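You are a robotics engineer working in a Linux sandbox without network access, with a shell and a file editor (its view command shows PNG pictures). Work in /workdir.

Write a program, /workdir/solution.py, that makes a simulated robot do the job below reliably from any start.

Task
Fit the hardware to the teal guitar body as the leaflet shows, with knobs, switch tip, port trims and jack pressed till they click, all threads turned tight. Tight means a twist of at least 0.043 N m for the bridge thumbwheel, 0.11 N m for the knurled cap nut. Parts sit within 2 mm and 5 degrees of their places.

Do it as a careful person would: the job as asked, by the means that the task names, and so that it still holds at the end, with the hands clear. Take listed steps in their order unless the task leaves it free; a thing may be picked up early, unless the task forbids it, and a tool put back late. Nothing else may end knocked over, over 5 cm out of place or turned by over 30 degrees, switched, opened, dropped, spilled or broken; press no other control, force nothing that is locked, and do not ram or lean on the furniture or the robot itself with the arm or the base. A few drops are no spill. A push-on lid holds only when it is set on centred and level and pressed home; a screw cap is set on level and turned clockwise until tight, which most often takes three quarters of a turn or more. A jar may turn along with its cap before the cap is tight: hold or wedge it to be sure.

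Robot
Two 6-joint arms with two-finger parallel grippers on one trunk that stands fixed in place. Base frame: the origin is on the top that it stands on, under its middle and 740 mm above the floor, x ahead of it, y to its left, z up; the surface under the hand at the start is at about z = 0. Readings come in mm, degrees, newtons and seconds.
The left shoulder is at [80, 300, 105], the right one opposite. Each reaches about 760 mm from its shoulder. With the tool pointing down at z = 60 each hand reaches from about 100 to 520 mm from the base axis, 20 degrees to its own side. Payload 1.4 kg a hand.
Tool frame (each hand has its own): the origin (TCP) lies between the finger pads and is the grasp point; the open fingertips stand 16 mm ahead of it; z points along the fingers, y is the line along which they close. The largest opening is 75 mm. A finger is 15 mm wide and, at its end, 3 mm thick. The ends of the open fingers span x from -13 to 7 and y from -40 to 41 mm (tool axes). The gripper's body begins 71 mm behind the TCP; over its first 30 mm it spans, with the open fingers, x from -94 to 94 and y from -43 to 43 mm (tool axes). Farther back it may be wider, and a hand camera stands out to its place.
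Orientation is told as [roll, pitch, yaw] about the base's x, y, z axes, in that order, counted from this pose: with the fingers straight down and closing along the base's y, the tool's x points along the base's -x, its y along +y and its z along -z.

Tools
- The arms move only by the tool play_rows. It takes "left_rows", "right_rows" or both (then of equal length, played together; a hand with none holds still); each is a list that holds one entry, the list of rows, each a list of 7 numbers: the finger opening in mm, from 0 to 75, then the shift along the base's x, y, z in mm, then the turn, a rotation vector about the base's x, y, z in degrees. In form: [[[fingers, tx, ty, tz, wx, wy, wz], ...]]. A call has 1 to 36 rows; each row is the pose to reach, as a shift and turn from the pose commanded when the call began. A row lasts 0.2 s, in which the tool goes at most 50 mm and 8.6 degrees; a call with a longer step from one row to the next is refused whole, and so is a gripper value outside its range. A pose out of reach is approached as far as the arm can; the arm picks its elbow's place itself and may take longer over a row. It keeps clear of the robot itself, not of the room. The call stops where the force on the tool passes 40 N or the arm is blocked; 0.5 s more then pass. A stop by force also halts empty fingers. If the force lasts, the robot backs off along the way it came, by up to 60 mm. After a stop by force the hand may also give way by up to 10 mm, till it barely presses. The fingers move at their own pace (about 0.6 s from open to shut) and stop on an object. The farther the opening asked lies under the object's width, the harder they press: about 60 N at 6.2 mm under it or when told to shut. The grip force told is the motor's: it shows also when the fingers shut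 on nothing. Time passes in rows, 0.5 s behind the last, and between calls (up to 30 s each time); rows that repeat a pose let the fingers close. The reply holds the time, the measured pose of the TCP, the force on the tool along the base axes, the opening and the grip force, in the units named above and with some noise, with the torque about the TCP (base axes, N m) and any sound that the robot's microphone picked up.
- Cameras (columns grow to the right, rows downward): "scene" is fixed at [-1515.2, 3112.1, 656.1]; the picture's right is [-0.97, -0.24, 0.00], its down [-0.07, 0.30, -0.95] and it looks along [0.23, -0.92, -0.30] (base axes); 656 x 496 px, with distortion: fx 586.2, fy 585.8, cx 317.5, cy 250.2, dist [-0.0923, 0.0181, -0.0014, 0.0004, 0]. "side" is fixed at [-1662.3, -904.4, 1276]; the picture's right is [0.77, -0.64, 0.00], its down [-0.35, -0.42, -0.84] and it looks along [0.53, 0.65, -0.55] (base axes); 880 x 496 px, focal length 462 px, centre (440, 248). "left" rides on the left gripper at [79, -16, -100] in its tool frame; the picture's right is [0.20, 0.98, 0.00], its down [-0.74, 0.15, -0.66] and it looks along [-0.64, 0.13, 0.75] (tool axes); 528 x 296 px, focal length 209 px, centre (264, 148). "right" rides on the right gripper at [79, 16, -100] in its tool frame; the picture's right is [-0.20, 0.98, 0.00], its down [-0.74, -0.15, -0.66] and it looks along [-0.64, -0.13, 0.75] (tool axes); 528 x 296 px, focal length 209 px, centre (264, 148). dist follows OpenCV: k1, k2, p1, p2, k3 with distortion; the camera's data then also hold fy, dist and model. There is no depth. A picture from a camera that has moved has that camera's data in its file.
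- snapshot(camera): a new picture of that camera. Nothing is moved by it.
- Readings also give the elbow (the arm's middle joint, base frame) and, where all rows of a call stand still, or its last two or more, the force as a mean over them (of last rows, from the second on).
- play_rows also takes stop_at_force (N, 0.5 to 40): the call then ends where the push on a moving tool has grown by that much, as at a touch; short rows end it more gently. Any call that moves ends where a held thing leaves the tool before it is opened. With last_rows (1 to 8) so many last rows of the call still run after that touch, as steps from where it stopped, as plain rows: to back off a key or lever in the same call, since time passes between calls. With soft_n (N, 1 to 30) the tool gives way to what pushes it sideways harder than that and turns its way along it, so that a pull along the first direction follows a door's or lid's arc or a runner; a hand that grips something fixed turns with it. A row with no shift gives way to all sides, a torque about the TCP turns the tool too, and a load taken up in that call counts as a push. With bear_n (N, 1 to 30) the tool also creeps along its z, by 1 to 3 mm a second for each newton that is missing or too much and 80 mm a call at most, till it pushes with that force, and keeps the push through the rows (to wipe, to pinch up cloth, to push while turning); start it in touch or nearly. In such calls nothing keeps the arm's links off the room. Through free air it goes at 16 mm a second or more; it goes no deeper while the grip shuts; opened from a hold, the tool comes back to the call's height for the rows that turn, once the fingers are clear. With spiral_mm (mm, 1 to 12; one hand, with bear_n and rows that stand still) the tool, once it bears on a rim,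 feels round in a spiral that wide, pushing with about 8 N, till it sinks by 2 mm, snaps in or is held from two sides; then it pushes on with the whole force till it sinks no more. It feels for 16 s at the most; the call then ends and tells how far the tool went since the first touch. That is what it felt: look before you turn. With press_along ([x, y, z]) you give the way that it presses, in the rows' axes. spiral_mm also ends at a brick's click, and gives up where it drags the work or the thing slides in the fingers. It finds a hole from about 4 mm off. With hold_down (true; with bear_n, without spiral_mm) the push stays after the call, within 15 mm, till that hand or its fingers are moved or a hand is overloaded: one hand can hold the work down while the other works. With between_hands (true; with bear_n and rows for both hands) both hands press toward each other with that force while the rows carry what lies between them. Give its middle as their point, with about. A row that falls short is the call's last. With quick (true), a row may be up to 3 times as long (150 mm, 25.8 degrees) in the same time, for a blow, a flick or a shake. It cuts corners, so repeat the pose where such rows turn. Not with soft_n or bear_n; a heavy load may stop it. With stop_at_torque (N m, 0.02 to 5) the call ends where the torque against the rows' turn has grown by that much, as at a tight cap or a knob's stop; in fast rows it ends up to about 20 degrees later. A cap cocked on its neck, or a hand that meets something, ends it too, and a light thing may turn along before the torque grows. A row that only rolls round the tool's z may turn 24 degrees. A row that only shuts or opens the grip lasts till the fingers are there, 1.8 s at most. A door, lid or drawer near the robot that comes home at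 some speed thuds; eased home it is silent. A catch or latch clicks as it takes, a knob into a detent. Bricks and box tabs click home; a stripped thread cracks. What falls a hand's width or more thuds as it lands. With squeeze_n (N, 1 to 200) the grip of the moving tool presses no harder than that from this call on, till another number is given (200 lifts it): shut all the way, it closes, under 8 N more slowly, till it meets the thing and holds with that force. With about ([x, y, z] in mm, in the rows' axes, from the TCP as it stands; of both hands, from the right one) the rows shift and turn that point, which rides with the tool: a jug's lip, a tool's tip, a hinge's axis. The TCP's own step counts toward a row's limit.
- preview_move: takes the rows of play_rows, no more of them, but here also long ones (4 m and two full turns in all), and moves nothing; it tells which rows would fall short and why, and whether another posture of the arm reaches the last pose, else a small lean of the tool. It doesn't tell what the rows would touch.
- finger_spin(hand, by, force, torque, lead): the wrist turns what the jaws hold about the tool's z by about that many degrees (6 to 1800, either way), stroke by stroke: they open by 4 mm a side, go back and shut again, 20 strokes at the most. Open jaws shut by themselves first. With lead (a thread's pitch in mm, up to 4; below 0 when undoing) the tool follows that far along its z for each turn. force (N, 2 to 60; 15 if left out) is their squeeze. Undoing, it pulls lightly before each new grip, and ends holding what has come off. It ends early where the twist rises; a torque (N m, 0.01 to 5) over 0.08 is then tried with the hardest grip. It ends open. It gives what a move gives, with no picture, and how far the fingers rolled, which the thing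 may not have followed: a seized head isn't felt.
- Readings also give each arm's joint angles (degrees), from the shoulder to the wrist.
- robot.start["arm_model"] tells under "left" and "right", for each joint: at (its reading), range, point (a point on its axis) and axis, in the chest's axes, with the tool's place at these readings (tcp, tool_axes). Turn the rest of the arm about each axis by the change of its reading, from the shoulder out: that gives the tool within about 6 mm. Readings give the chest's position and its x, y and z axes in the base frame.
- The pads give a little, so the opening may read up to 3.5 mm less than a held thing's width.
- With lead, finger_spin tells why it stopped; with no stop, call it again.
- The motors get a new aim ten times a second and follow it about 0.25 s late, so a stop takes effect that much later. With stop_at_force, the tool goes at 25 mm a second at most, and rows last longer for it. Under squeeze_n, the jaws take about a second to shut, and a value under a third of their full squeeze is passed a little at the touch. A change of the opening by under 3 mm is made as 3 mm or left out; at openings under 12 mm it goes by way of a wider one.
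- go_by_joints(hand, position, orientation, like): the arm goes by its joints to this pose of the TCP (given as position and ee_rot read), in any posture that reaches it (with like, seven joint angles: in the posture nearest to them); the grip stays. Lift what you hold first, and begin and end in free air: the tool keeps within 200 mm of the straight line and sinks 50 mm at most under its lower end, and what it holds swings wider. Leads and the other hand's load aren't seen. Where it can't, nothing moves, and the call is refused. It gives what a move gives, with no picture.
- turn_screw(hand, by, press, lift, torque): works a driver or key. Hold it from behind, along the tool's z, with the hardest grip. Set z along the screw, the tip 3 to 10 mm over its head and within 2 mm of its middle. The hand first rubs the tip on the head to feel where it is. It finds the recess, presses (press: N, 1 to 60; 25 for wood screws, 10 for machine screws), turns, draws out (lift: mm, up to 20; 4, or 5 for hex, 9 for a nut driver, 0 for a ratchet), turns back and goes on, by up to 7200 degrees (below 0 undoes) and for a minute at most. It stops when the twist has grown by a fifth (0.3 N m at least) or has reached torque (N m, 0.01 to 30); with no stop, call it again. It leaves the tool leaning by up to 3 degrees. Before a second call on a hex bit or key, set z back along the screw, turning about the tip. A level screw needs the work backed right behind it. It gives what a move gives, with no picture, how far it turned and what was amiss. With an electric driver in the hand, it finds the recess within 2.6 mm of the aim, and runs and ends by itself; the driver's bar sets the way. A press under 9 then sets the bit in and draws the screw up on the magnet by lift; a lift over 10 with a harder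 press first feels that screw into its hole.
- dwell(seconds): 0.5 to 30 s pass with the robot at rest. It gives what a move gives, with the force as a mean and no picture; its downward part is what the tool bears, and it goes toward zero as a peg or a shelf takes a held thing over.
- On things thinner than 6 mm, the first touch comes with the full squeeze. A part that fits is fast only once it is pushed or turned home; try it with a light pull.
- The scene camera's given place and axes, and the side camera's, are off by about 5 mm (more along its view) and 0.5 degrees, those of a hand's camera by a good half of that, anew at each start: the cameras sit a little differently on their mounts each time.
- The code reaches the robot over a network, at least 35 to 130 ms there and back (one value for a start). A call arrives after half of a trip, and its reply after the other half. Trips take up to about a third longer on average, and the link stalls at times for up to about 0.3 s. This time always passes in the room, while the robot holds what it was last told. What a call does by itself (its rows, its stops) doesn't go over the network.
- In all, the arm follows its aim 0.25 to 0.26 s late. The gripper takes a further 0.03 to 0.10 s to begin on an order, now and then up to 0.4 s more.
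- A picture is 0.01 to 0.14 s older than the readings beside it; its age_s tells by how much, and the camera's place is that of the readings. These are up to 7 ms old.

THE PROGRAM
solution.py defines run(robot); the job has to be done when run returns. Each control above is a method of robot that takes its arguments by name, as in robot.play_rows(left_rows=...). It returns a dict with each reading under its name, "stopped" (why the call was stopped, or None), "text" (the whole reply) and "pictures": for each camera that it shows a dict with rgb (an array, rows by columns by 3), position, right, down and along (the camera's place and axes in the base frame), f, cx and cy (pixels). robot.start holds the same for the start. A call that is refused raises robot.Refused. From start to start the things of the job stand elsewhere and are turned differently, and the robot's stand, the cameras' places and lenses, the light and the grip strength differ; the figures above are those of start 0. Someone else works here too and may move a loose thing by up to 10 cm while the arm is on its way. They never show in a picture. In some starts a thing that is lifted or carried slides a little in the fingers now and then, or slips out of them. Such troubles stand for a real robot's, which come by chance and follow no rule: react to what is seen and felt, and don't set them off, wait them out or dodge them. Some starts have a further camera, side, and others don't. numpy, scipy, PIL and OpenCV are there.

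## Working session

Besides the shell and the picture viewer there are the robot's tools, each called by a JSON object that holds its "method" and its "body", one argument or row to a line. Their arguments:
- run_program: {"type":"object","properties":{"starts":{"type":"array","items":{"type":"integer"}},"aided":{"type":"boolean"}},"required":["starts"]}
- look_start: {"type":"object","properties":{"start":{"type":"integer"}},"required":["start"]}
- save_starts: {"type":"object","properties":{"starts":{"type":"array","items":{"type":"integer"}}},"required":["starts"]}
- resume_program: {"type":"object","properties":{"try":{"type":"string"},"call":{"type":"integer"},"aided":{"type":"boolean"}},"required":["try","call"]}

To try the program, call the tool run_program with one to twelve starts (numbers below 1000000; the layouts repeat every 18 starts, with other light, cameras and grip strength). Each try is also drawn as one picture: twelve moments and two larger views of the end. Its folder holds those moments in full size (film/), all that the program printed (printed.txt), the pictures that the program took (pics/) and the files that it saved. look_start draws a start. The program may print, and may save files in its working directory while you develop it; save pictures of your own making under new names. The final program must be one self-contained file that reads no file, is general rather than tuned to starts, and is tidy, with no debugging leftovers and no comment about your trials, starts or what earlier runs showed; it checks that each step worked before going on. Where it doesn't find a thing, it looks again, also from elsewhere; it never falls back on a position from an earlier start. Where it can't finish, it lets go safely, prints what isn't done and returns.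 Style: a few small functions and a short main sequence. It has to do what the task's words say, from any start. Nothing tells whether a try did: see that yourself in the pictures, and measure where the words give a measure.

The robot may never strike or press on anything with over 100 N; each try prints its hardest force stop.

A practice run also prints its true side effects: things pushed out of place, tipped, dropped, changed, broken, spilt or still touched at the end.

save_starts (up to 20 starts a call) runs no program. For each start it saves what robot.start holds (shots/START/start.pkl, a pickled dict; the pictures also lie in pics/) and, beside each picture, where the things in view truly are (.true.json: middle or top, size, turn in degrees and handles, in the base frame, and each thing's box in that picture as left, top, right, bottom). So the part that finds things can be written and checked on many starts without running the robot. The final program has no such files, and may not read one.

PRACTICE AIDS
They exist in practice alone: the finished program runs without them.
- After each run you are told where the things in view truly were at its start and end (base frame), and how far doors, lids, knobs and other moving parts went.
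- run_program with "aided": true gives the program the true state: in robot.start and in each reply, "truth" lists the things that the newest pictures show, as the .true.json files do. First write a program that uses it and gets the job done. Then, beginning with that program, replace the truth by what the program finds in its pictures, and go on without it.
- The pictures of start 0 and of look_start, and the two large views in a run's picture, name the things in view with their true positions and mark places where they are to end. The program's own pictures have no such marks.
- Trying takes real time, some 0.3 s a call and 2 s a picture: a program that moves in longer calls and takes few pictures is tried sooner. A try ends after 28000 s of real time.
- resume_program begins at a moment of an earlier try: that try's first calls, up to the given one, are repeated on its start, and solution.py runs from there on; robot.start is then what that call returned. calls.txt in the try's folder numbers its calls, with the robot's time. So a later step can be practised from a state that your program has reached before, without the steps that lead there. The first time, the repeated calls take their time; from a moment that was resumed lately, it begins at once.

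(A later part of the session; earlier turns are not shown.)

```bash
cd /workdir && cat src/p1_geo.py src/p2_shapes.py
```

```text
"""Fits the hardware to the teal guitar body, in the order of the leaflet.

Lengths are in mm, angles in degrees, poses are 4 x 4 matrices. The world frame is the base frame.
Only the hand cameras are used.
"""
import copy
from dataclasses import dataclass, field

import cv2
import numpy as np
from numpy.linalg import inv
from scipy.linalg import block_diag
from scipy.spatial.transform import Rotation


class Trouble(Exception):
    """A step did not work."""


# ------------------------------------------------------------------------------------ poses

def pose(shift=(0, 0, 0), turn=(0, 0, 0)):
    """The pose of a shift and a rotation vector."""
    T = np.eye(4)
    T[:3, :3] = cv2.Rodrigues(np.radians(np.asarray(turn, float)))[0]
    T[:3, 3] = shift
    return T


def flat(x=0, y=0, z=0, yaw=0):
    return pose((x, y, z), (0, 0, yaw))


def twist(T):
    """Shift and rotation vector of a pose."""
    return np.concatenate([T[..., :3, 3], Rotation.from_matrix(T[..., :3, :3]).as_rotvec(degrees=True)], -1)


def adjoint(T):
    """The matrix that takes small twists from a pose's own axes to those that it is given in."""
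    A = np.zeros(T.shape[:-2] + (6, 6))
    A[..., :3, :3] = A[..., 3:, 3:] = T[..., :3, :3]
    A[..., :3, 3:] = np.radians(np.cross(T[..., :3, 3:], T[..., :3, :3], axis=-2))
    return A


def carry(T, points):
    """Points moved by a pose, or by each of a row of poses."""
    return np.asarray(points, float) @ T[..., :3, :3].swapaxes(-1, -2) + (T[:, None] if T.ndim > 2 else T)[..., :3, 3]


def step_to(A, B):
    """Shift and turn from pose A to pose B, in the axes that both are given in."""
    return np.r_[B[:3, 3] - A[:3, 3], twist(B @ inv(A))[3:]]


def stepped(T, step):
    out = pose(turn=step[3:]) @ T
    out[:3, 3] = T[:3, 3] + step[:3]
    return out


def yaw_of(T):
    return np.degrees(np.arctan2(T[1, 0], T[0, 0]))


def tilt_of(T):
    return np.degrees(np.arccos(np.clip(T[..., 2, 2], -1, 1)))


def norm(v):
    return np.linalg.norm(v, axis=-1)


def ramp(value, zero, one):
    return np.clip((value - zero) / (one - zero), 0, 1)


def raised_to(points, z):
    return np.concatenate([points, np.full(points.shape[:-1] + (1,), z)], -1)


def grid(*axes):
    return np.stack(np.meshgrid(*axes, indexing='ij'), -1).reshape(-1, len(axes))


# ------------------------------------------------------------------------------------ kinematics

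DOWN = pose(turn=(0, 180, 0))
SHOULDERS = {'left': flat(60, 300, 105), 'right': flat(60, -300, 105)}
LOWEST = np.array([-148, -88, 22, -88, -88, -118])
HIGHEST = np.array([148, 118, 175, 88, 88, 118])
LINKS = ((0, 0, 0), (20, 0, 0), (0, 0, 264), (245, 0, 60), (0, 0, -74), (0, 0, 0))
AXES = np.eye(3)[[2, 1, 1, 1, 0, 2]]
UPRIGHT = np.array([0, 0, 90, 90, 0, 0])
WRIST_TO_TOOL = flat(-44, 0, -166.3) @ DOWN


def chain(joints):
    """Poses of the six links and of the tool, seen from the shoulder, for rows of joint angles."""
    angles = np.radians(np.atleast_2d(joints) - UPRIGHT)
    frames, T = [], np.eye(4)
    for link, axis, angle in zip(LINKS, AXES, angles.T[:, :, None, None]):
        cross = np.cross(np.eye(3), axis)
        joint = np.tile(pose(link), (len(angle), 1, 1))
        joint[:, :3, :3] += np.sin(angle) * cross + (1 - np.cos(angle)) * cross @ cross
        T = T @ joint
        frames.append(T)
    return frames + [T @ WRIST_TO_TOOL]


def solve_joints(tools):
    """Joint angles for tool poses seen from the shoulder; where the arm is too short, it is stretched."""
    x, y, z, _ = np.moveaxis(tools @ inv(WRIST_TO_TOOL), (-2, -1), (0, 1))
    swing = np.arctan2(y[3], x[3])
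    x, y = x * np.cos(swing) + y * np.sin(swing), y * np.cos(swing) - x * np.sin(swing)
    pitch = np.arctan2(x[2], z[2])
    out, up = x[3] + 74 * np.sin(pitch) - 20, z[3] + 74 * np.cos(pitch)
    upper, fore = 264, np.hypot(245, 60)
    bend = np.arccos(np.clip((out ** 2 + up ** 2 - upper ** 2 - fore ** 2) / (2 * upper * fore), -1, 1))
    shoulder = np.arctan2(out, up) - np.arctan2(fore * np.sin(bend), upper + fore * np.cos(bend))
    elbow = bend + np.arctan2(60, 245)
    return np.degrees(np.stack([swing, shoulder, elbow, pitch + np.pi - shoulder - elbow,
                                -np.arcsin(np.clip(y[2], -1, 1)), np.arctan2(y[0], y[1])], -1))


def room_in(joints):
    """How far the joints are from their nearest limit."""
    return np.minimum(joints - LOWEST, HIGHEST - joints).min(-1)


def aimed(place, heading, tilt, bank=0):
    """The tool at a place, leaning by tilt toward heading, where its camera then looks too."""
    return flat(*place, heading) @ pose(turn=(0, -tilt, 0)) @ pose(turn=(bank, 0, 0)) @ DOWN


# ------------------------------------------------------------------------------------ shapes

# An edge's tone: how its inside differs from its outside in log brightness, redness and blueness.
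ANY, LIGHT, DARK, GOLD, WARM, COOL = range(6)
TONES = np.array([(0, 0, 0), (1, -0.5, 0.5), (-1, -1, 1), (0, 0.3, -0.7), (0, 0.7, 0), (0.3, -1, 1)])


@dataclass
class Piece:
    """A convex solid or a flat mark. Its outline in a picture is an edge, unless tone is None."""
    points: np.ndarray
    tone: int
    solid: bool = True


def block(x, y, half_x, half_y, corner, profile, tone):
    """A box with round corners; profile lists heights, or (height, inset) pairs."""
    rings, arc = [], np.linspace(0, 90, 4 if corner < 4 else 8)
    angles = np.radians(np.concatenate([arc + 90 * k for k in range(4)]))
    signs = np.repeat([(1, 1), (-1, 1), (-1, -1), (1, -1)], len(arc), axis=0)
    for level in profile:
        z, inset = level if isinstance(level, tuple) else (level, 0)
        ring = ((x, y) + signs * (half_x - corner, half_y - corner)
                + (corner - inset) * np.c_[np.cos(angles), np.sin(angles)])
        rings.append(np.c_[ring, np.full(len(ring), z)])
    return Piece(np.vstack(rings), tone, len(profile) > 1)


def drum(x, y, radius, profile, tone):
    return block(x, y, radius, radius, radius, profile, tone)


def poles(tone):
    return [drum(x, y, 2.5, [22.3], tone) for x, y in grid([-9.5, 9.5], np.arange(-2.5, 3) * 10.1)]


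def trim(radius):
    return [drum(0, 0, radius, [12, 13.5, (15, 1.5)], GOLD), drum(0, 0, radius - 3.4, [(0, 1), 1.5, 12], GOLD),
            drum(0, 0, radius - 5.6, [15], DARK)]


def sunk(shape, level):
    """What shows of a shape that is sunk into a surface at this height."""
    return [Piece(np.maximum(piece.points, (-999, -999, level)), piece.tone, piece.solid)
            for piece in shape if piece.points[:, 2].max() > level]


@dataclass
class Grip:
    """Where the fingertips go on a part at rest, and how wide it is there; heading 0 closes along y."""
    point: tuple
    heading: float
    width: float
    cost: float = 0


@dataclass(eq=False)
class Kind:
    """A sort of thing. It looks the same in so many turns about its z axis."""
    name: str
    shape: list
    turns: int
    grips: list = field(default_factory=list)

    def __post_init__(self):
        self.points = np.vstack([piece.points for piece in self.shape])
        self.height, self.radius = self.points[:, 2].max(), norm(self.points[:, :2]).max()


ROUND = 24
BODY_TOP = 39
CAVITIES = [(0, 0), (0, -84)]
SLOT, JACK_HOLE = (-95.1, 48), (-137.1, 63)
LARGE_PORT, SMALL_PORTS = (108.1, 26), [(116.1, 65.1), (93.1, -18)]
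POSTS, STUDS = [(37, 45), (-37, 45)], [(42, 100), (-42, 100)]
SHAFTS, LEVER = [(0, y) for y in (63, 32, 1, -30)], (0, -61)
OUTLINE = np.array([(129, -182), (110, -195), (-31, -183), (-98, -137), (-151, 6), (-160, 47), (-160, 74),
                    (-153, 103), (-138, 130), (-116, 151), (-92, 163), (-56, 171), (38, 172), (114, 154),
                    (140, 138), (157, 119), (172, 85), (173, 45), (135, -167)])

BODY = Kind('guitar body', [
    *[block(*at, 35.7, 20, 3, [0], WARM) for at in CAVITIES], block(*SLOT, 12.8, 75.6, 5, [0], WARM),
    *[drum(*at, 12.3, [0], WARM) for at in SMALL_PORTS], drum(*LARGE_PORT, 16.3, [0], WARM),
    drum(*JACK_HOLE, 7.6, [0], ANY),
    *[drum(*at, 6.1, [0, 2.2], WARM) for at in POSTS], *[drum(*at, 2.1, [2.2, 19], None) for at in POSTS],
    *[drum(*at, 7.1, [0, 3.3], WARM) for at in STUDS], *[drum(*at, 3, [3.3, 19], None) for at in STUDS],
    Piece(np.array([(*at, z) for at in OUTLINE for z in (-BODY_TOP, -0.1)]), None)], 1)
BOARD = Kind('peg board', [block(0, 0, 20, 125, 1, [0, 14], GOLD), drum(0, 100, 7.5, [14], DARK)], 1)
PICKUP_GRIPS = [Grip((0, 0, 14), 90, 38), Grip((0, 0, 14), 0, 70, 60)]
BLACK = Kind('black pickup', [block(0, 0, 18.8, 34.8, 6, [1, 22], DARK), *poles(LIGHT)], 2, PICKUP_GRIPS)
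SILVER = Kind('silver pickup', [block(0, 0, 19, 35, 4.5, [0, 22], COOL), block(0, 0, 18.7, 34.7, 4.5, [22], LIGHT),
                                *poles(DARK)], 2, PICKUP_GRIPS)
RING = Kind('pickup ring', [block(0, 0, 23, 45.5, 3, [0, 8], LIGHT), block(0, 0, 19.6, 35.6, 2, [8], DARK)], 2,
            [Grip((0, 0, 2), 90, 46)])
TAILPIECE = Kind('tailpiece', [block(0, 0, 9, 51, 9, [0, 8.5], COOL), block(0, 0, 7.8, 30.5, 1.5, [8.5, 10.5, (12, 1.4)], COOL),
                               *[drum(0, y, 3, [8.5], DARK) for y in (42, -42)]], 2, [Grip((0, 0, 2), 90, 18)])
BRIDGE = Kind('bridge', [block(0, 0, 6.5, 43.5, 6.5, [0, 8], GOLD), block(0, 0, 3, 29, 1, [8, 12], None),
                         *[drum(0, y, 2.4, [8], DARK) for y in (37, -37)]], 2, [Grip((0, 0, 2), 90, 13)])
PANEL = Kind('control panel', [
    block(0, 0, 17.5, 88, 17.5, [19, 20.5], COOL), block(0, 0, 11, 73, 5, [0, 19], None),
    *[drum(*at, 3, [22.5, 33.5, (35, 1.5)], GOLD) for at in SHAFTS], *[drum(*at, 6, [20.5, 22.5], DARK) for at in SHAFTS],
    drum(*LEVER, 7.5, [20.5, 22.5], DARK), drum(*LEVER, 3.4, [22.5, 28], ANY), drum(*LEVER, 1.7, [28, 37], None)], 1,
    [Grip((*SHAFTS[2], 24), heading, 6) for heading in range(0, 360, 30)])
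KNOB = Kind('knob', [drum(0, 0, 9.5, [0, 16, (18, 1.2)], DARK)], ROUND, [Grip((0, 0, 6), 0, 19)])
NUT = Kind('cap nut', [drum(0, 0, 8, [0, 12.5, (14, 1)], COOL), drum(0, 0, 7, [14], ANY)], ROUND, [Grip((0, 0, 4), 0, 16)])
WHEEL = Kind('thumbwheel', [drum(0, 0, 9, [0, 6], GOLD), drum(0, 0, 2.7, [6], DARK), drum(0, 0, 8.7, [6], ANY)], ROUND,
             [Grip((0, 0, 1), 0, 18)])
TIP = Kind('switch tip', [drum(0, 0, 4.9, [(0, 0.5), 10, (13.5, 0.3), (16, 2), (17, 3.5)], GOLD)], ROUND,
           [Grip((0, 0, 4), 0, 10)])
JACK = Kind('jack', [drum(0, 0, 7.5, [(0, 0.8), 1.5, 21.2], COOL), drum(0, 0, 11, [21.2, 23.5], COOL),
                     drum(0, 0, 7.6, [23.5, 29.5], COOL), drum(0, 0, 3, [29.5], DARK)], ROUND, [Grip((0, 0, 18), 0, 22)])
LARGE_TRIM = Kind('large port trim', trim(19.5), ROUND, [Grip((0, 0, 9), 0, 39)])
SMALL_TRIM = Kind('small port trim', trim(15.5), ROUND, [Grip((0, 0, 9), 0, 31)])
PEGS = [(kind, flat(0, y, 20)) for kind, y in zip((WHEEL, WHEEL, NUT, NUT, TIP), range(-100, 100, 40))]
STOCK = {BOARD: 1, BLACK: 1, SILVER: 1, RING: 2, TAILPIECE: 1, BRIDGE: 1, PANEL: 1, KNOB: 4, JACK: 1,
         LARGE_TRIM: 1, SMALL_TRIM: 2}


@dataclass(eq=False)
class Rest:
    """A way in which a kind of thing lies on the bench, with the grips that it then offers."""
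    kind: Kind
    pose: np.ndarray
    turns: int
    grips: list


UPRIGHTS = {kind: Rest(kind, np.eye(4), kind.turns, kind.grips) for kind in (*STOCK, NUT, WHEEL, TIP)}
LYING_JACK = Rest(JACK, flat(z=9.6) @ pose(turn=(0, 80, 0)) @ flat(z=-15), 1,
                  [Grip((7.2, 0, 5.5), heading, 22) for heading in (0, 180)])
RESTS = [*UPRIGHTS.values(), LYING_JACK]

# A finger in sections across z; each has its corners on the camera's side and on the far side.
FINGER = np.array([[(5.9, 0, 14.3), (5.9, 3, 14.3), (-6.3, 0, 14.3), (-6.3, 3, 14.3)],
                   [(5.8, 0, -11.2), (5.8, 7.3, -11.2), (-27.4, 0.6, -11.2), (-27.4, 7.3, -11.2)],
                   [(5.8, 3.1, -55), (5.8, 25.5, -55), (-69.6, 3.9, -55), (-69.6, 15, -55)]])
FINGERTIP = 16


def hand_shape(gap):
    """The fingers and the palm, as the hand's camera sees them."""
    finger, root = FINGER + (0, gap / 2, 0), grid([-70, 8], gap / 2 + np.array([3, 29]), [-53, -75])
    return [*[Piece(np.vstack(finger[k:k + 2]) * (1, side, 1), DARK) for side in (1, -1) for k in (0, 1)],
            *[Piece(root * (1, side, 1), None) for side in (1, -1)], Piece(grid([-94, -3], [-62, 62], [-85, -61]), None)]


def finger_points(gap):
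    """Points all over the fingers."""
    points = []
    for z in (FINGERTIP, 12, 7, 1, -6, -15, -27, -41, -55):
        near, far = np.transpose([np.interp(-z, -FINGER[:, 0, 2], c) for c in FINGER.reshape(3, 12).T]).reshape(2, 2, 3)
        points.append(np.linspace(near, far, 6).reshape(-1, 3) * (1, 1, 0) + (0, gap / 2, z))
    return np.vstack([np.vstack(points) * (1, side, 1) for side in (1, -1)])


def palm_points(side):
    """Points all over the gripper's body and its camera, which sits to one side."""
    across = side + np.linspace(-22, 22, 4)
    return np.vstack([grid(np.linspace(-94, 10, 7), np.linspace(-45, 45, 7), [-65, -100]),
                      grid([30, 55], across, [-100]), grid([80, 98], across, [-86]), grid([113], across, [-103, -125]),
                      grid([-80, -44, -8], [-35, 0, 35], [-130, -165, -200])])
```

```bash
cd /workdir && cat src/p3_vision.py src/p4_gauge.py
```

```text
# ------------------------------------------------------------------------------------ pictures

BENCH_HUE, TEAL_HUE = np.array([0.22, -0.19]), np.array([-0.48, -0.04])


def log_colour(rgb):
    """Log brightness, redness and blueness."""
    red, green, blue = np.moveaxis(np.log(np.maximum(rgb, 0) + 6), -1, 0)
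    return np.stack([(red + green) / 2, red - green, blue - green], -1)


def sample(image, pixels):
    pixels = (pixels - 0.5).astype(np.float32)
    return cv2.remap(image, pixels[..., 0], pixels[..., 1], cv2.INTER_LINEAR, borderMode=cv2.BORDER_REPLICATE)


def hull_of(pixels):
    return cv2.convexHull(pixels.astype(np.float32))[:, 0]


def within(polygon, pixels, margin):
    """Which pixels lie within margin of a convex polygon."""
    sides = np.roll(polygon, -1, 0) - polygon
    out = np.c_[sides[:, 1], -sides[:, 0]] / np.maximum(norm(sides), 1e-9)[:, None]
    return (pixels @ out.T - (polygon * out).sum(1) < margin).all(1)


def paint(image, pixels, value, margin=0):
    """Fills the convex hull of pixels, and a margin around it."""
    hull = ((hull_of(pixels.clip(-9000, 9000)) - 0.5) * 8).astype(np.int32)
    cv2.fillConvexPoly(image, hull, value, shift=3)
    if margin:
        cv2.polylines(image, [hull], True, value, 2 * margin - 1, shift=3)


def clearness(contrast, tones):
    """From 0 to 1: how well a step in log colour, inside less outside, passes for an edge of a tone."""
    strength = norm(contrast * (1, 1.5, 1.2))
    signed = np.where(tones == ANY, strength * 0.7, (contrast * TONES[tones]).sum(-1))
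    return np.tanh(np.maximum(signed - 0.02, 0) / 0.14)


class View:
    """A picture with its camera's pose in the world; hidden marks the pixels to leave out.

    Its methods take models: lists of (shape, pose) pairs, the upper ones first.
    """

    def __init__(self, picture, camera):
        self.camera = camera
        self.f, self.centre = picture['f'], np.array([picture['cx'], picture['cy']])
        rgb = picture['rgb']
        if picture.get('dist') is not None:
            lens, even = (np.array([[self.f, 0, picture['cx']], [0, fy, picture['cy']], [0, 0, 1]])
                          for fy in (picture.get('fy', self.f), self.f))
            rgb = cv2.undistort(rgb, lens, np.array(picture['dist'], float), None, even)
        self.rgb = cv2.GaussianBlur(rgb.astype(np.float32), (0, 0), 0.5)
        self.size = np.array(rgb.shape[1::-1])
        self.hidden = np.zeros(rgb.shape[:2], np.uint8)
        self.colour = log_colour(self.rgb)

    def balance(self, cast):
        """Takes out exposure and colour cast, by the bench top and the guitar's lacquer; gives the cast."""
        pixels = grid(np.arange(4, self.size[0], 6), np.arange(4, self.size[1], 6))
        ground = self.on_level(pixels, 20)[:, :2]
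        near = (norm(ground - self.camera[:2, 3]) < 400) & (ground[:, 0] > 0) & (ground[:, 0] < 580)
        colours = self.at(self.colour, pixels[near & self.shows(pixels)])
        off = np.vstack([colours - (0, *BENCH_HUE), colours - (0, *TEAL_HUE)])
        for width in (0.2, 0.14, 0.1, 0.07):
            alike = off[norm(off[:, 1:] - cast[1:]) < width]
            if len(alike) > 60:
                cast = np.median(alike, 0)
        self.colour = self.colour - np.float32(cast)
        return cast

    def project(self, points):
        local = carry(inv(self.camera), points)
        return self.centre + self.f * local[..., :2] / np.maximum(local[..., 2:], 5)

    def depth(self, points):
        return carry(inv(self.camera), points)[..., 2]

    def on_level(self, pixels, z):
        """The points at height z that pixels show."""
        rays = raised_to((pixels - self.centre) / self.f, 1) @ self.camera[:3, :3].T
        return self.camera[:3, 3] + rays * (z - self.camera[2, 3]) / np.minimum(rays[..., 2:], -1e-3)

    def at(self, image, pixels):
        column, row = np.moveaxis(np.clip(pixels, 0, self.size - 1).astype(int), -1, 0)
        return image[row, column]

    def shows(self, pixels, border=3):
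        return ((pixels > border) & (pixels < self.size - border)).all(-1) & (self.at(self.hidden, pixels) == 0)

    def shadow(self, model, margin):
        """The pixels that the solids of a model cover."""
        mask = np.zeros_like(self.hidden)
        for shape, T in model:
            for points in (carry(T, piece.points) for piece in shape if piece.solid):
                if self.depth(points).max() > 5:
                    paint(mask, self.project(points), 1, margin)
        return mask

    def behind(self, model, margin=2):
        """A copy of this view that leaves out what a model covers."""
        other = copy.copy(self)
        other.hidden = self.hidden | self.shadow(model, margin)
        return other

    def bare(self):
        """The pixels that show the bench top: those that look like the bench around them."""
        colour = cv2.GaussianBlur(self.colour, (0, 0), 0.6)
        off = colour - np.float32((0, *BENCH_HUE))
        bare = (norm(off[..., 1:]) < 0.09) & (off[..., 0] < 0.3) & (off[..., 0] > -1) & (self.hidden == 0)
        for width in (61, 41, 25):
            weight = cv2.erode(bare.astype(np.float32), None)[..., None] + 1e-4
            around = cv2.blur(off * weight, (width, width)) / cv2.blur(weight, (width, width))[..., None]
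            around *= cv2.blur(weight, (width, width))[..., None] > 0.02
            odd = off - around
            bare = ((norm(odd[..., 1:] * (1, 0.8)) < 0.075) & (odd[..., 0] < 0.2) & (odd[..., 0] > -0.4)
                    & (norm(off[..., 1:]) < 0.16) & (self.hidden == 0))
        return bare

    def teal(self):
        return norm(self.colour[..., 1:] - TEAL_HUE) < 0.25

    def edges(self, model, spacing=1.6):
        """Points along the visible edges of a model: places, pixels, outward normals and tones."""
        found, nearer = [np.zeros((0, 8))], []
        for shape, T in model:
            eye = carry(inv(T), self.camera[:3, 3])
            for piece in sorted(shape, key=lambda p: (abs(eye[2] - p.points[:, 2].mean()), p.solid)):
                points = carry(T, piece.points)
                if not (piece.solid or eye[2] > piece.points[0, 2]) or self.depth(points).min() < 10:
                    continue
                pixels = self.project(points)
                order = cv2.convexHull(pixels.astype(np.float32), returnPoints=False).ravel()
                box = pixels.min(0), pixels.max(0)
                if len(order) < 3 or (box[0] > self.size).any() or (box[1] < 0).any():
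                    continue
                if piece.tone is not None:
                    rows = self.along(points[order], pixels[order], spacing, piece.tone)
                    for hull, least, most in nearer:
                        if (least < box[1]).all() and (most > box[0]).all():
                            rows = rows[~within(hull, rows[:, 3:5], 1.0)]
                    found.append(rows)
                if piece.solid:
                    nearer.append((pixels[order], *box))
        rows = np.vstack(found)
        rows = rows[self.shows(rows[:, 3:5])]
        return rows[:, :3], rows[:, 3:5], rows[:, 5:7], rows[:, 7].astype(int)

    def along(self, points, pixels, spacing, tone):
        sides = np.roll(pixels, -1, 0) - pixels
        ends = np.r_[0, np.cumsum(norm(sides))]
        at = np.linspace(0, ends[-1], int(np.clip(ends[-1] / spacing, 4, 300)), endpoint=False)
        side = np.searchsorted(ends, at, 'right').clip(1, len(sides)) - 1
        length = np.maximum(norm(sides)[side], 1e-9)[:, None]
        places = points[side] + (np.roll(points, -1, 0) - points)[side] * (at - ends[side])[:, None] / length
        return np.c_[places, self.project(places), sides[side, ::-1] * (1, -1) / length, np.full(len(at), tone)]

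    def nearest_edges(self, pixels, normals, tones, reach):
        """For each edge point, how far along its normal the picture's edge lies, and how clear it is."""
        steps = np.arange(-reach - 2, reach + 2.1, 0.5)
        line = pixels[:, None] + steps[:, None] * normals[:, None]
        aside = 0.6 * normals[:, None, ::-1] * (1, -1)
        profile = (sample(self.rgb, line + aside) + sample(self.rgb, line - aside)) / 2
        slope = norm(profile[:, 5:-3] - profile[:, 3:-5])
        colour = log_colour(profile)
        clear = clearness(colour[:, 2:-6] - colour[:, 6:-2], tones[:, None])[:, 1:-1]
        before, peak, after = slope[:, :-2], slope[:, 1:-1], slope[:, 2:]
        score = clear * (peak >= np.maximum(before, after)) * np.exp(-0.5 * (steps[5:-5] / reach) ** 2)
        best = np.arange(len(pixels)), score.argmax(1)
        between = 0.25 * (before - after)[best] / np.minimum((before - 2 * peak + after)[best], -1e-6)
        return steps[5:-5][best[1]] + between.clip(-0.3, 0.3), clear[best] * (score[best] > 0)


def moved(move, model):
    return [(shape, move @ T) for shape, T in model]


@dataclass
class Match:
    """move brings a model to where a picture shows it; support is the share of its edges found.

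    certainty is the inverse covariance of the camera's pose against the model, in the camera's axes.
    """
    move: np.ndarray
    support: float = 0.0
    count: int = 0
    certainty: np.ndarray = None


def fit(view, model, frame, spread, reaches=(4, 2.5, 1.5, 1.5), start=np.eye(4)):
    """Fits a model to a picture by its edges, beginning with the move start.

    spread tells how far it may lie off, as shifts along and turns about the axes of frame.
    """
    state, prior = np.r_[twist(inv(frame) @ start @ frame), 0], np.diag(1 / np.r_[spread, 0.15] ** 2)
    for reach in reaches:
        now = frame @ pose(state[:3], state[3:6])
        places, pixels, normals, tones = view.edges(moved(now @ inv(frame), model))
        if len(places) < 8:
            return Match(np.eye(4))
        offsets, clear = view.nearest_edges(pixels, normals, tones, reach)
        local = carry(inv(view.camera), places)
        pull = np.c_[normals, -(normals * local[:, :2]).sum(1) / local[:, 2]] * view.f / local[:, 2:]
        pull = pull @ view.camera[:3, :3].T
        slopes = np.c_[pull @ frame[:3, :3], np.radians(np.cross(places - now[:3, 3], pull) @ frame[:3, :3]),
                       np.ones(len(pull))]
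        change = np.zeros(7)
        for width in (reach / 2, reach / 3, reach / 4, reach / 4):
            misses = offsets - state[6] - slopes @ change
            weights = 3 * clear / (1 + (misses / width) ** 2) ** 2
            hold = slopes.T @ (slopes * weights[:, None])
            change += np.linalg.solve(hold + prior, slopes.T @ (weights * misses) - prior @ (state + change))
        state += change
    certainty = hold[:6, :6] - np.outer(hold[6, :6], hold[6, :6]) / (hold[6, 6] + prior[6, 6])
    lever = adjoint(inv(pose(now[:3, 3] - frame[:3, 3]) @ frame) @ view.camera)
    return Match(frame @ pose(state[:3], state[3:6]) @ inv(frame), np.mean(clear * (abs(misses) < 0.8)), len(places),
                 lever.T @ certainty @ lever)


def slide(view, model, pivot, reach):
    """Slides a model over the picture by up to reach pixels; gives the level move that fits best."""
    _, pixels, normals, tones = view.edges(model, spacing=2.5)
    if len(pixels) < 8:
        return np.eye(4)
    pick = slice(None, None, len(pixels) // 120 + 1)
    shifts = grid(*[np.linspace(-reach, reach, min(2 * reach + 1, 31))] * 2)
    at, out = pixels[pick] + shifts[:, None], 1.1 * normals[pick]
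    clear = clearness(sample(view.colour, at - out) - sample(view.colour, at + out), tones[pick])
    scores = (clear * view.shows(at)).mean(1) * (1 - 0.1 * (norm(shifts) / reach) ** 2)
    pixel = np.median(pixels, 0)
    return pose(view.on_level(pixel + shifts[scores.argmax()], pivot[2]) - view.on_level(pixel, pivot[2]))


# ------------------------------------------------------------------------------------ calibration

def gravity_torques(joints):
    """Roughly what the arm's own weight puts on each joint, in N m."""
    frames = chain(joints)
    torques = np.zeros((len(frames[0]), 6))
    for link, mass, centre in ((2, 1.5, (140, 0, 50)), (3, 0.9, (0, 0, -50)), (5, 0.7, (-10, 0, -85))):
        place = frames[link][:, :3] @ np.r_[centre, 1]
        for joint in range(link + 1):
            moment = np.cross(place - frames[joint][:, :3, 3], (0, 0, -0.00981 * mass))
            torques[:, joint] += (moment * (frames[joint][:, :3, :3] @ AXES[joint])).sum(1)
    return torques


def bend_causes(joints, ways):
    """What a joint's error goes with: nothing, its load, the load's sign, its last way and its angle."""
    load, angle = gravity_torques(joints), np.radians(joints - (0, 20, 90, 50, 0, 0))
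    return np.stack(np.broadcast_arrays(1, load, np.tanh(load / 0.2), ways, np.sin(angle), np.cos(angle) - 1), 1)


class Gauge:
    """Tells where an arm's tool and camera truly are at given joint readings.

    Six rows of its state weigh the causes of the joints' errors; the last two hold the errors of
    the shoulder's and of the camera's pose.
    """
    USUAL = np.array([[0] * 6, [0, 0.03, 0.07, 0.05, 0, 0], [0, 0.1, 0, 0.1, 0.15, 0],
                      [-0.07, -0.02, 0, 0, -0.04, -0.04], [0] * 6, [0] * 6, [0, 0, 0, 0, -0.4, 0], [0] * 6])
    SPREAD = np.array([[1, 1.5, 2, 3, 2.5, 3.5], [0.01, 0.04, 0.07, 0.1, 0.4, 0.4], [0.01, 0.1, 0.05, 0.12, 0.15, 0.3],
                       [0.04, 0.03, 0.02, 0.02, 0.05, 0.04], [0.3] * 6, [0.3] * 6,
                       [12, 12, 8, 0.3, 0.4, 0.3], [2, 2, 5, 0.3, 0.3, 0.3]])
    NOISE = np.diag(np.repeat([0.3, 0.08], 3) ** 2)

    def __init__(self, shoulder, mount):
        self.shoulder, self.given_mount = shoulder, mount
        self.state, self.doubt = self.USUAL.copy(), np.diag(self.SPREAD.ravel() ** 2)
        self.sightings, self.finger_sightings = [], []

    @property
    def base(self):
        return self.shoulder @ pose(*self.state[6].reshape(2, 3))

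    @property
    def mount(self):
        return self.given_mount @ pose(*self.state[7].reshape(2, 3))

    def bends(self, joints, ways):
        return (bend_causes(joints, ways) * self.state[:6]).sum(1)

    def frames(self, joints, ways=0):
        return self.base @ np.array(chain(joints + self.bends(joints, ways)))

    def joints_for(self, tools, ways=0):
        """The readings at which the tool truly has these poses."""
        true = np.atleast_2d(solve_joints(inv(self.base) @ tools))
        return true - self.bends(true - self.bends(true - self.state[0], ways), ways)

    def cameras(self, joints, ways):
        """The camera's poses at rows of readings, and how they move with the state."""
        frames = self.frames(joints, ways)
        cameras = frames[-1] @ self.mount
        swings = np.einsum('jnab,jb->naj', adjoint(inv(cameras) @ frames[:6])[..., 3:], AXES)
        bends = swings[:, :, None] * bend_causes(joints, ways)[:, None]
        return cameras, np.concatenate([bends.reshape(-1, 6, 36), adjoint(inv(cameras) @ self.base),
                                        np.tile(np.eye(6), (len(cameras), 1, 1))], 2)

    def camera_doubt(self, joints):
        """How far the camera may be from where it is reckoned, as a distance and an angle."""
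        slopes = self.cameras(joints, 0)[1]
        squares = ((slopes @ self.doubt) * slopes).sum(-1) + np.diag(self.NOISE)
        return np.sqrt(squares.reshape(-1, 2, 3).max(-1)).T.squeeze()

    def weight(self, match):
        """The square root of a match's certainty, less what the arm cannot repeat."""
        weight = match.certainty @ inv(np.eye(6) + self.NOISE @ match.certainty)
        values, vectors = np.linalg.eigh((weight + weight.T) / 2)
        return (vectors * np.sqrt(values.clip(0))).T

    def equations(self, sightings):
        """For each sighting: its place, its misses, and their slopes by the gauge and the place."""
        if not sightings:
            return []
        places, *rest = zip(*sightings)
        joints, ways, seen, weights = map(np.array, rest)
        cameras, slopes = self.cameras(joints, ways)
        poses = np.array([place.pose for place in places])
        slopes = np.concatenate([slopes, -adjoint(inv(cameras) @ poses)[..., [0, 1, 2, 5]]], 2)
        return list(zip(places, np.einsum('nab,nb->na', weights, twist(inv(poses @ seen) @ cameras)), weights @ slopes))

    def surprise(self, sighting):
        """How far a sighting is from what was expected, in standard deviations."""
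        place, misses, slopes = self.equations([sighting])[0]
        spread = slopes @ block_diag(self.doubt, place.doubt) @ slopes.T + np.eye(6)
        return np.sqrt(misses @ np.linalg.solve(spread, misses))


class Place:
    """The level pose of something that lies still; pictures refine its position and yaw."""
    SPREAD = np.array([40, 40, 0.15, 20])

    def __init__(self, level):
        self.first, self.state, self.doubt = level, np.zeros(4), np.diag(self.SPREAD ** 2)

    @property
    def pose(self):
        return self.first @ flat(*self.state)


def adjust(gauges, rounds=2):
    """Fits the gauges and the places to all sightings. Their doubts are reckoned from the first place."""
    places = list(dict.fromkeys(sighting[0] for gauge in gauges for sighting in gauge.sightings))
    parts = [*gauges, *places]
    columns = dict(zip(parts, np.split(np.arange(48 * len(gauges) + 4 * len(places)),
                                       np.cumsum([part.state.size for part in parts]))))
    prior = np.concatenate([part.SPREAD.ravel() for part in parts]) ** -2
    for _ in range(rounds):
        state = np.concatenate([(gauge.state - gauge.USUAL).ravel() for gauge in gauges] + [p.state for p in places])
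        hold, pull = np.diag(prior), prior * state
        for gauge in gauges:
            equations = [(columns[gauge][42:], weight @ twist(inv(mount) @ gauge.mount), weight)
                         for mount, weight in gauge.finger_sightings]
            equations += [(np.r_[columns[gauge], columns[place]], misses, slopes)
                          for place, misses, slopes in gauge.equations(gauge.sightings)]
            for own, misses, slopes in equations:
                trust = 1 / (1 + misses @ misses / 12)
                hold[np.ix_(own, own)] += trust * slopes.T @ slopes
                pull[own] += trust * slopes.T @ misses
        change = np.linalg.solve(hold, pull)
        for part, own in columns.items():
            part.state = part.state - change[own].reshape(part.state.shape)
    for place in places[:1]:
        hold[columns[place], columns[place]] += 100
    doubt = inv(hold)
    for part, own in columns.items():
        part.doubt = doubt[np.ix_(own, own)]
```

```bash
cd /workdir && cat src/p5_scene.py
```

```text
# ------------------------------------------------------------------------------------ the bench

CORNER, EXTENT = np.array([-300, -1150]), np.array([1250, 2300])
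FREE_RADIUS = 440
FIXTURES = [drum(0, 0, 55, [0, 60], None), drum(0, 0, 32, [0, 800], None),
            *[piece for y in (300, -300) for piece in (block(60, y, 40, 105, 5, [0, 25], None),
                                                       drum(60, y, 55, [0, 165], None))]]


def cells(size):
    """The middles of the bench's cells of this size, as rows along x."""
    return (CORNER + size * (grid(*map(np.arange, EXTENT // size)) + 0.5)).reshape(*EXTENT // size, 2)


def disc(radius):
    return cv2.getStructuringElement(cv2.MORPH_ELLIPSE, (2 * radius + 1,) * 2)


class Terrain:
    """The heights of everything on the bench, with three widths of margin around it."""
    NARROW, WIDE, VERY_WIDE = range(3)

    def __init__(self, walls, solids):
        heights = np.kron(walls, np.ones((5, 5), np.float32))
        for points in sorted(solids, key=lambda points: points[:, 2].max()):
            paint(heights, (points[:, 1::-1] - CORNER[::-1]) / 2, float(points[:, 2].max()))
        heights = np.maximum(heights, np.kron(walls, np.ones((5, 5), np.float32)))
        self.maps = [cv2.dilate(heights, disc(radius)) for radius in (1, 4, 20)]

    def clearance(self, points, margin):
        """How high the lowest of each set of points is above what lies under it."""
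        index = np.clip((points[..., :2] - CORNER) // 2, 0, EXTENT // 2 - 1).astype(int)
        return (points[..., 2] - self.maps[margin][index[..., 0], index[..., 1]]).min(-1)


@dataclass(eq=False)
class Thing:
    """Something on the bench. Things that ride on one another share a place; loose parts have a rest."""
    kind: Kind
    place: Place
    offset: np.ndarray
    rest: Rest = None
    shape: list = None

    @property
    def pose(self):
        return self.place.pose @ self.offset


def model_of(things):
    things = sorted(things, key=lambda thing: thing.kind is BODY or -thing.pose[2, 3] - thing.kind.height)
    return [(thing.shape or thing.kind.shape, thing.pose) for thing in things]


def things_at(rest, level):
    """The thing that rests at a level pose, and what it carries."""
    place = Place(level)
    riders = [Thing(kind, place, offset, UPRIGHTS[kind]) for kind, offset in PEGS if rest.kind is BOARD]
    return [Thing(rest.kind, place, rest.pose, rest), *riders]


def match_model(view, model, frame, doubt, reach=10):
    """Finds a model near where it is expected, given the doubt about the camera's pose."""
    distance, angle = 3 * doubt
    start = slide(view, model, frame[:3, 3], int(min(reach + view.f * np.radians(angle), 36)))
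    lever = distance + np.radians(angle) * norm(frame[:3, 3] - view.camera[:3, 3])
    spread = 10 + lever, 10 + lever, 1 + lever, 0.3 + angle, 0.3 + angle, 3 + angle
    return fit(view, model, frame, spread, (10, 7, 5, 3, 2, 1.5) if angle > 1.5 else (4, 3, 2, 1.5, 1.5), start)


def seek_body(view, doubt):
    """Finds the guitar body anywhere in a picture, by its openings; gives its pose and the match."""
    teal = view.teal() & (view.hidden == 0)
    if teal.sum() < 1500:
        return np.eye(4), Match(np.eye(4))
    middle = view.on_level(np.median(np.argwhere(teal), 0)[::-1], BODY_TOP)
    pixels = view.project(middle + raised_to(grid(*[np.arange(-360, 361, 4)] * 2), 0))
    image = np.where(view.shows(pixels), view.at(teal, pixels) * 2 - 1, 0).astype(np.float32).reshape(181, 181)
    trials = []
    for yaw in range(0, 360, 6):
        pattern = np.zeros((101, 101), np.float32)
        for piece in BODY.shape[::-1]:
            if piece.tone is None or not piece.solid:
                paint(pattern, carry(flat(yaw=yaw), piece.points)[:, 1::-1] / 4 + 50.5, 0.3 if piece.solid else -1)
        _, score, _, at = cv2.minMaxLoc(cv2.matchTemplate(image, pattern, cv2.TM_CCORR))
        trials.append((score, flat(*middle + (4 * at[1] - 160, 4 * at[0] - 160, 0), yaw)))
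    doubt = np.maximum(doubt, (1, 0.6))
    return max(((T, match_model(view, [(BODY.shape, T)], T, doubt)) for _, T in sorted(trials, key=lambda t: -t[0])[:3]),
               key=lambda found: found[1].support * min(found[1].count, 300))


def blobs(bare, view, known):
    """The outlines of the whole, unexplained patches on the bench top."""
    odd = cv2.morphologyEx((~bare).astype(np.uint8) & ~view.shadow(known, 2), cv2.MORPH_CLOSE, disc(1))
    for outline in cv2.findContours(odd & ~view.hidden, cv2.RETR_EXTERNAL, cv2.CHAIN_APPROX_NONE)[0]:
        pixels = outline[:, 0] + 0.5
        if cv2.contourArea(outline) > 25 and view.shows(pixels[:, None] + grid((-1, 1), (-1, 1)), 1).all():
            yield hull_of((pixels[:, None] + grid((-0.2, 0.2), (-0.2, 0.2))).reshape(-1, 2))


def middle_of(hull):
    moments = cv2.moments(hull)
    return np.array([moments['m10'], moments['m01']]) / moments['m00']


def cover_with(view, hull, rest):
    """Lays a resting thing over a patch in all its turns; gives the overlaps and level poses, best first."""
    points = np.vstack([carry(thing.offset, thing.kind.points) for thing in things_at(rest, np.eye(4))])
    z, area, trials = points[:, 2].max() / 2, cv2.contourArea(hull), []
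    middle = view.on_level(middle_of(hull), z)
    for yaw in np.arange(0, 360 / rest.turns, 5) if rest.turns < ROUND else [0]:
        level = flat(*middle[:2], 0, yaw)
        for _ in range(2):
            outline = hull_of(view.project(carry(level, points)))
            if not 0.4 < cv2.contourArea(outline) / area < 2.5:
                break
            level = pose(middle - view.on_level(middle_of(outline), z)) @ level
        else:
            common = cv2.intersectConvexConvex(outline, hull)[0]
            trials.append((common / (area + cv2.contourArea(outline) - common), level))
    return sorted(trials, key=lambda trial: -trial[0])


def identify(view, hull, rests):
    """The things that a patch shows, or none."""
    best, found = 0.3, []
    if norm(view.on_level(middle_of(hull), 10) - view.camera[:3, 3]) > 520:
        return found
    for rest in rests:
        for overlap, level in cover_with(view, hull, rest)[:1]:
            for turn in (0, 180)[:(overlap > 0.5) * (1 + (rest.turns == 1))]:
                things = things_at(rest, level @ flat(yaw=turn))
                model = model_of(things)
                start = slide(view, model, level[:3, 3], 2 + int(np.sqrt(cv2.contourArea(hull)) * (1 - overlap)))
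                match = fit(view, model, level, (9, 9, 0.01, 0.01, 0.01, 6), (4, 3, 2, 1.5), start)
                note('cand', rest.kind.name, rest.turns, level[:2, 3], overlap, match.support, match.count)  # dev
                if overlap * match.support > best:
                    best, found = overlap * match.support, things_at(rest, match.move @ things[0].place.pose)
    return found


class Scene:
    """What is known of the bench: the things on it, and where its top is bare."""

    def __init__(self, gauges):
        self.gauges, self.things = gauges, []
        self.bare = np.zeros(EXTENT // 10, bool)

    def find(self, kind):
        return [thing for thing in self.things if thing.kind is kind]

    def lacking(self, kind):
        return len(self.find(kind)) < STOCK.get(kind, sum(rider is kind for rider, _ in PEGS))

    def group(self, place):
        return [thing for thing in self.things if thing.place is place]

    def without(self, view, place):
        """A view that leaves out all but what is at a place."""
        return view.behind(model_of(thing for thing in self.things if thing.place is not place))

    def sight(self, arm, view, place, level, match):
        """Takes in that a picture shows a place at match.move @ level; a place that has moved is renewed."""
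        level = match.move @ level
        sighting = arm.joints, arm.ways, inv(level) @ view.camera, arm.gauge.weight(match)
        surprise = arm.gauge.surprise((place, *sighting))
        note('sight', self.group(place)[-1].kind.name, match.support, match.count, surprise, step_to(place.pose, level))  # dev
        if surprise > 6:
            group, place = self.group(place), Place(flat(*level[:2, 3], place.first[2, 3], yaw_of(level)))
            for thing in group:
                thing.place = place
        arm.gauge.sightings.append((place, *sighting))
        return place

    def recognise(self, arm, view):
        """Finds the known things in a picture and refines the gauges by them; gives the places seen."""
        doubt, seen = arm.gauge.camera_doubt(arm.joints), []
        for place in dict.fromkeys(thing.place for thing in self.things):
            model, own = model_of(self.group(place)), self.without(view, place)
            large = model[-1][0] is BODY.shape
            if norm(place.pose[:3, 3] - view.camera[:3, 3]) > (650 if large else 480):
                continue
            if len(own.edges(model)[0]) >= (150 if large else 20):
                match = match_model(own, model, place.pose, doubt)
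                if match.support > 0.45 and match.count >= (150 if large else 20):
                    seen.append(self.sight(arm, view, place, place.pose, match))
                else:  # dev
                    note('unmatched', self.group(place)[-1].kind.name, match.support, match.count)  # dev
        if not any(body.place in seen for body in self.find(BODY)):
            level, match = seek_body(view, doubt)
            if match.support > 0.55 and match.count > 220:
                self.things += [] if self.find(BODY) else [Thing(BODY, Place(level), np.eye(4))]
                seen.append(self.sight(arm, view, self.find(BODY)[0].place, level, match))
        adjust(self.gauges)
        view.camera = arm.camera
        return seen

    def discover(self, arm, view, seen):
        """Forgets the things that are gone from a picture, and takes in those that are new in it."""
        doubt, bare = arm.gauge.camera_doubt(arm.joints), view.bare()
        if doubt[1] > 0.7:
            return
        for thing in [thing for thing in self.things if thing.rest and thing.place not in seen]:
            covered = view.shadow(model_of([thing]), 0) & ~view.hidden > 0
            if covered.sum() > 60 and bare[covered].mean() > 0.8:
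                note('gone', thing.kind.name, thing.pose[:2, 3])  # dev
                self.things.remove(thing)
        known = model_of(thing for thing in self.things if thing.place in seen or thing.kind is BODY)
        rests = [rest for rest in RESTS if rest.kind in STOCK or self.find(BOARD) and self.lacking(rest.kind)]
        for things in filter(None, (identify(view, hull, rests) for hull in blobs(bare, view, known))):
            place = things[0].place
            match = match_model(view, model_of(things), place.pose, doubt, 1)
            if match.support > 0.4:
                note('new', things[0].kind.name, place.pose[:2, 3], yaw_of(place.pose))  # dev
                self.things = [thing for thing in self.things if not thing.rest or thing.place in seen
                               or norm(thing.place.pose[:2, 3] - place.pose[:2, 3]) > 30] + things
                seen.append(self.sight(arm, view, place, place.pose, match))
        adjust(self.gauges, 1)
        points = raised_to(cells(10), 0)
        pixels = view.project(points)
        bare = cv2.erode(bare | view.shadow(model_of(self.things), 3), disc(1))
        self.bare |= view.shows(pixels) & (view.at(bare, pixels) > 0) & (view.depth(points) > 50) & (view.depth(points) < 650)

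    def islands(self):
        """The patches that were never seen bare, short of those too large for a part."""
        _, labels, sizes, _ = cv2.connectedComponentsWithStats(cv2.morphologyEx(
            (~self.bare).astype(np.uint8), cv2.MORPH_OPEN, np.ones((2, 2))), connectivity=4)
        return [cells(10)[labels == k] for k in range(1, len(sizes)) if max(sizes[k, 2:4]) < 34]

    def terrain(self, others=()):
        """Where the top was never seen bare, beyond the arms' free ground, something tall is assumed."""
        near = np.min([norm(cells(10) - shoulder[:2, 3]) for shoulder in SHOULDERS.values()], 0) < FREE_RADIUS
        unknown = cv2.medianBlur((~self.bare & ~near).astype(np.uint8), 5)
        walls = unknown * np.minimum(90 + 20 * cv2.distanceTransform(unknown, cv2.DIST_L2, 3), 300)
        solids = [carry(T, piece.points) for shape, T in [(FIXTURES, np.eye(4)), *model_of(self.things)]
                  for piece in shape if piece.solid]
        return Terrain(walls, [*solids, *others])
```

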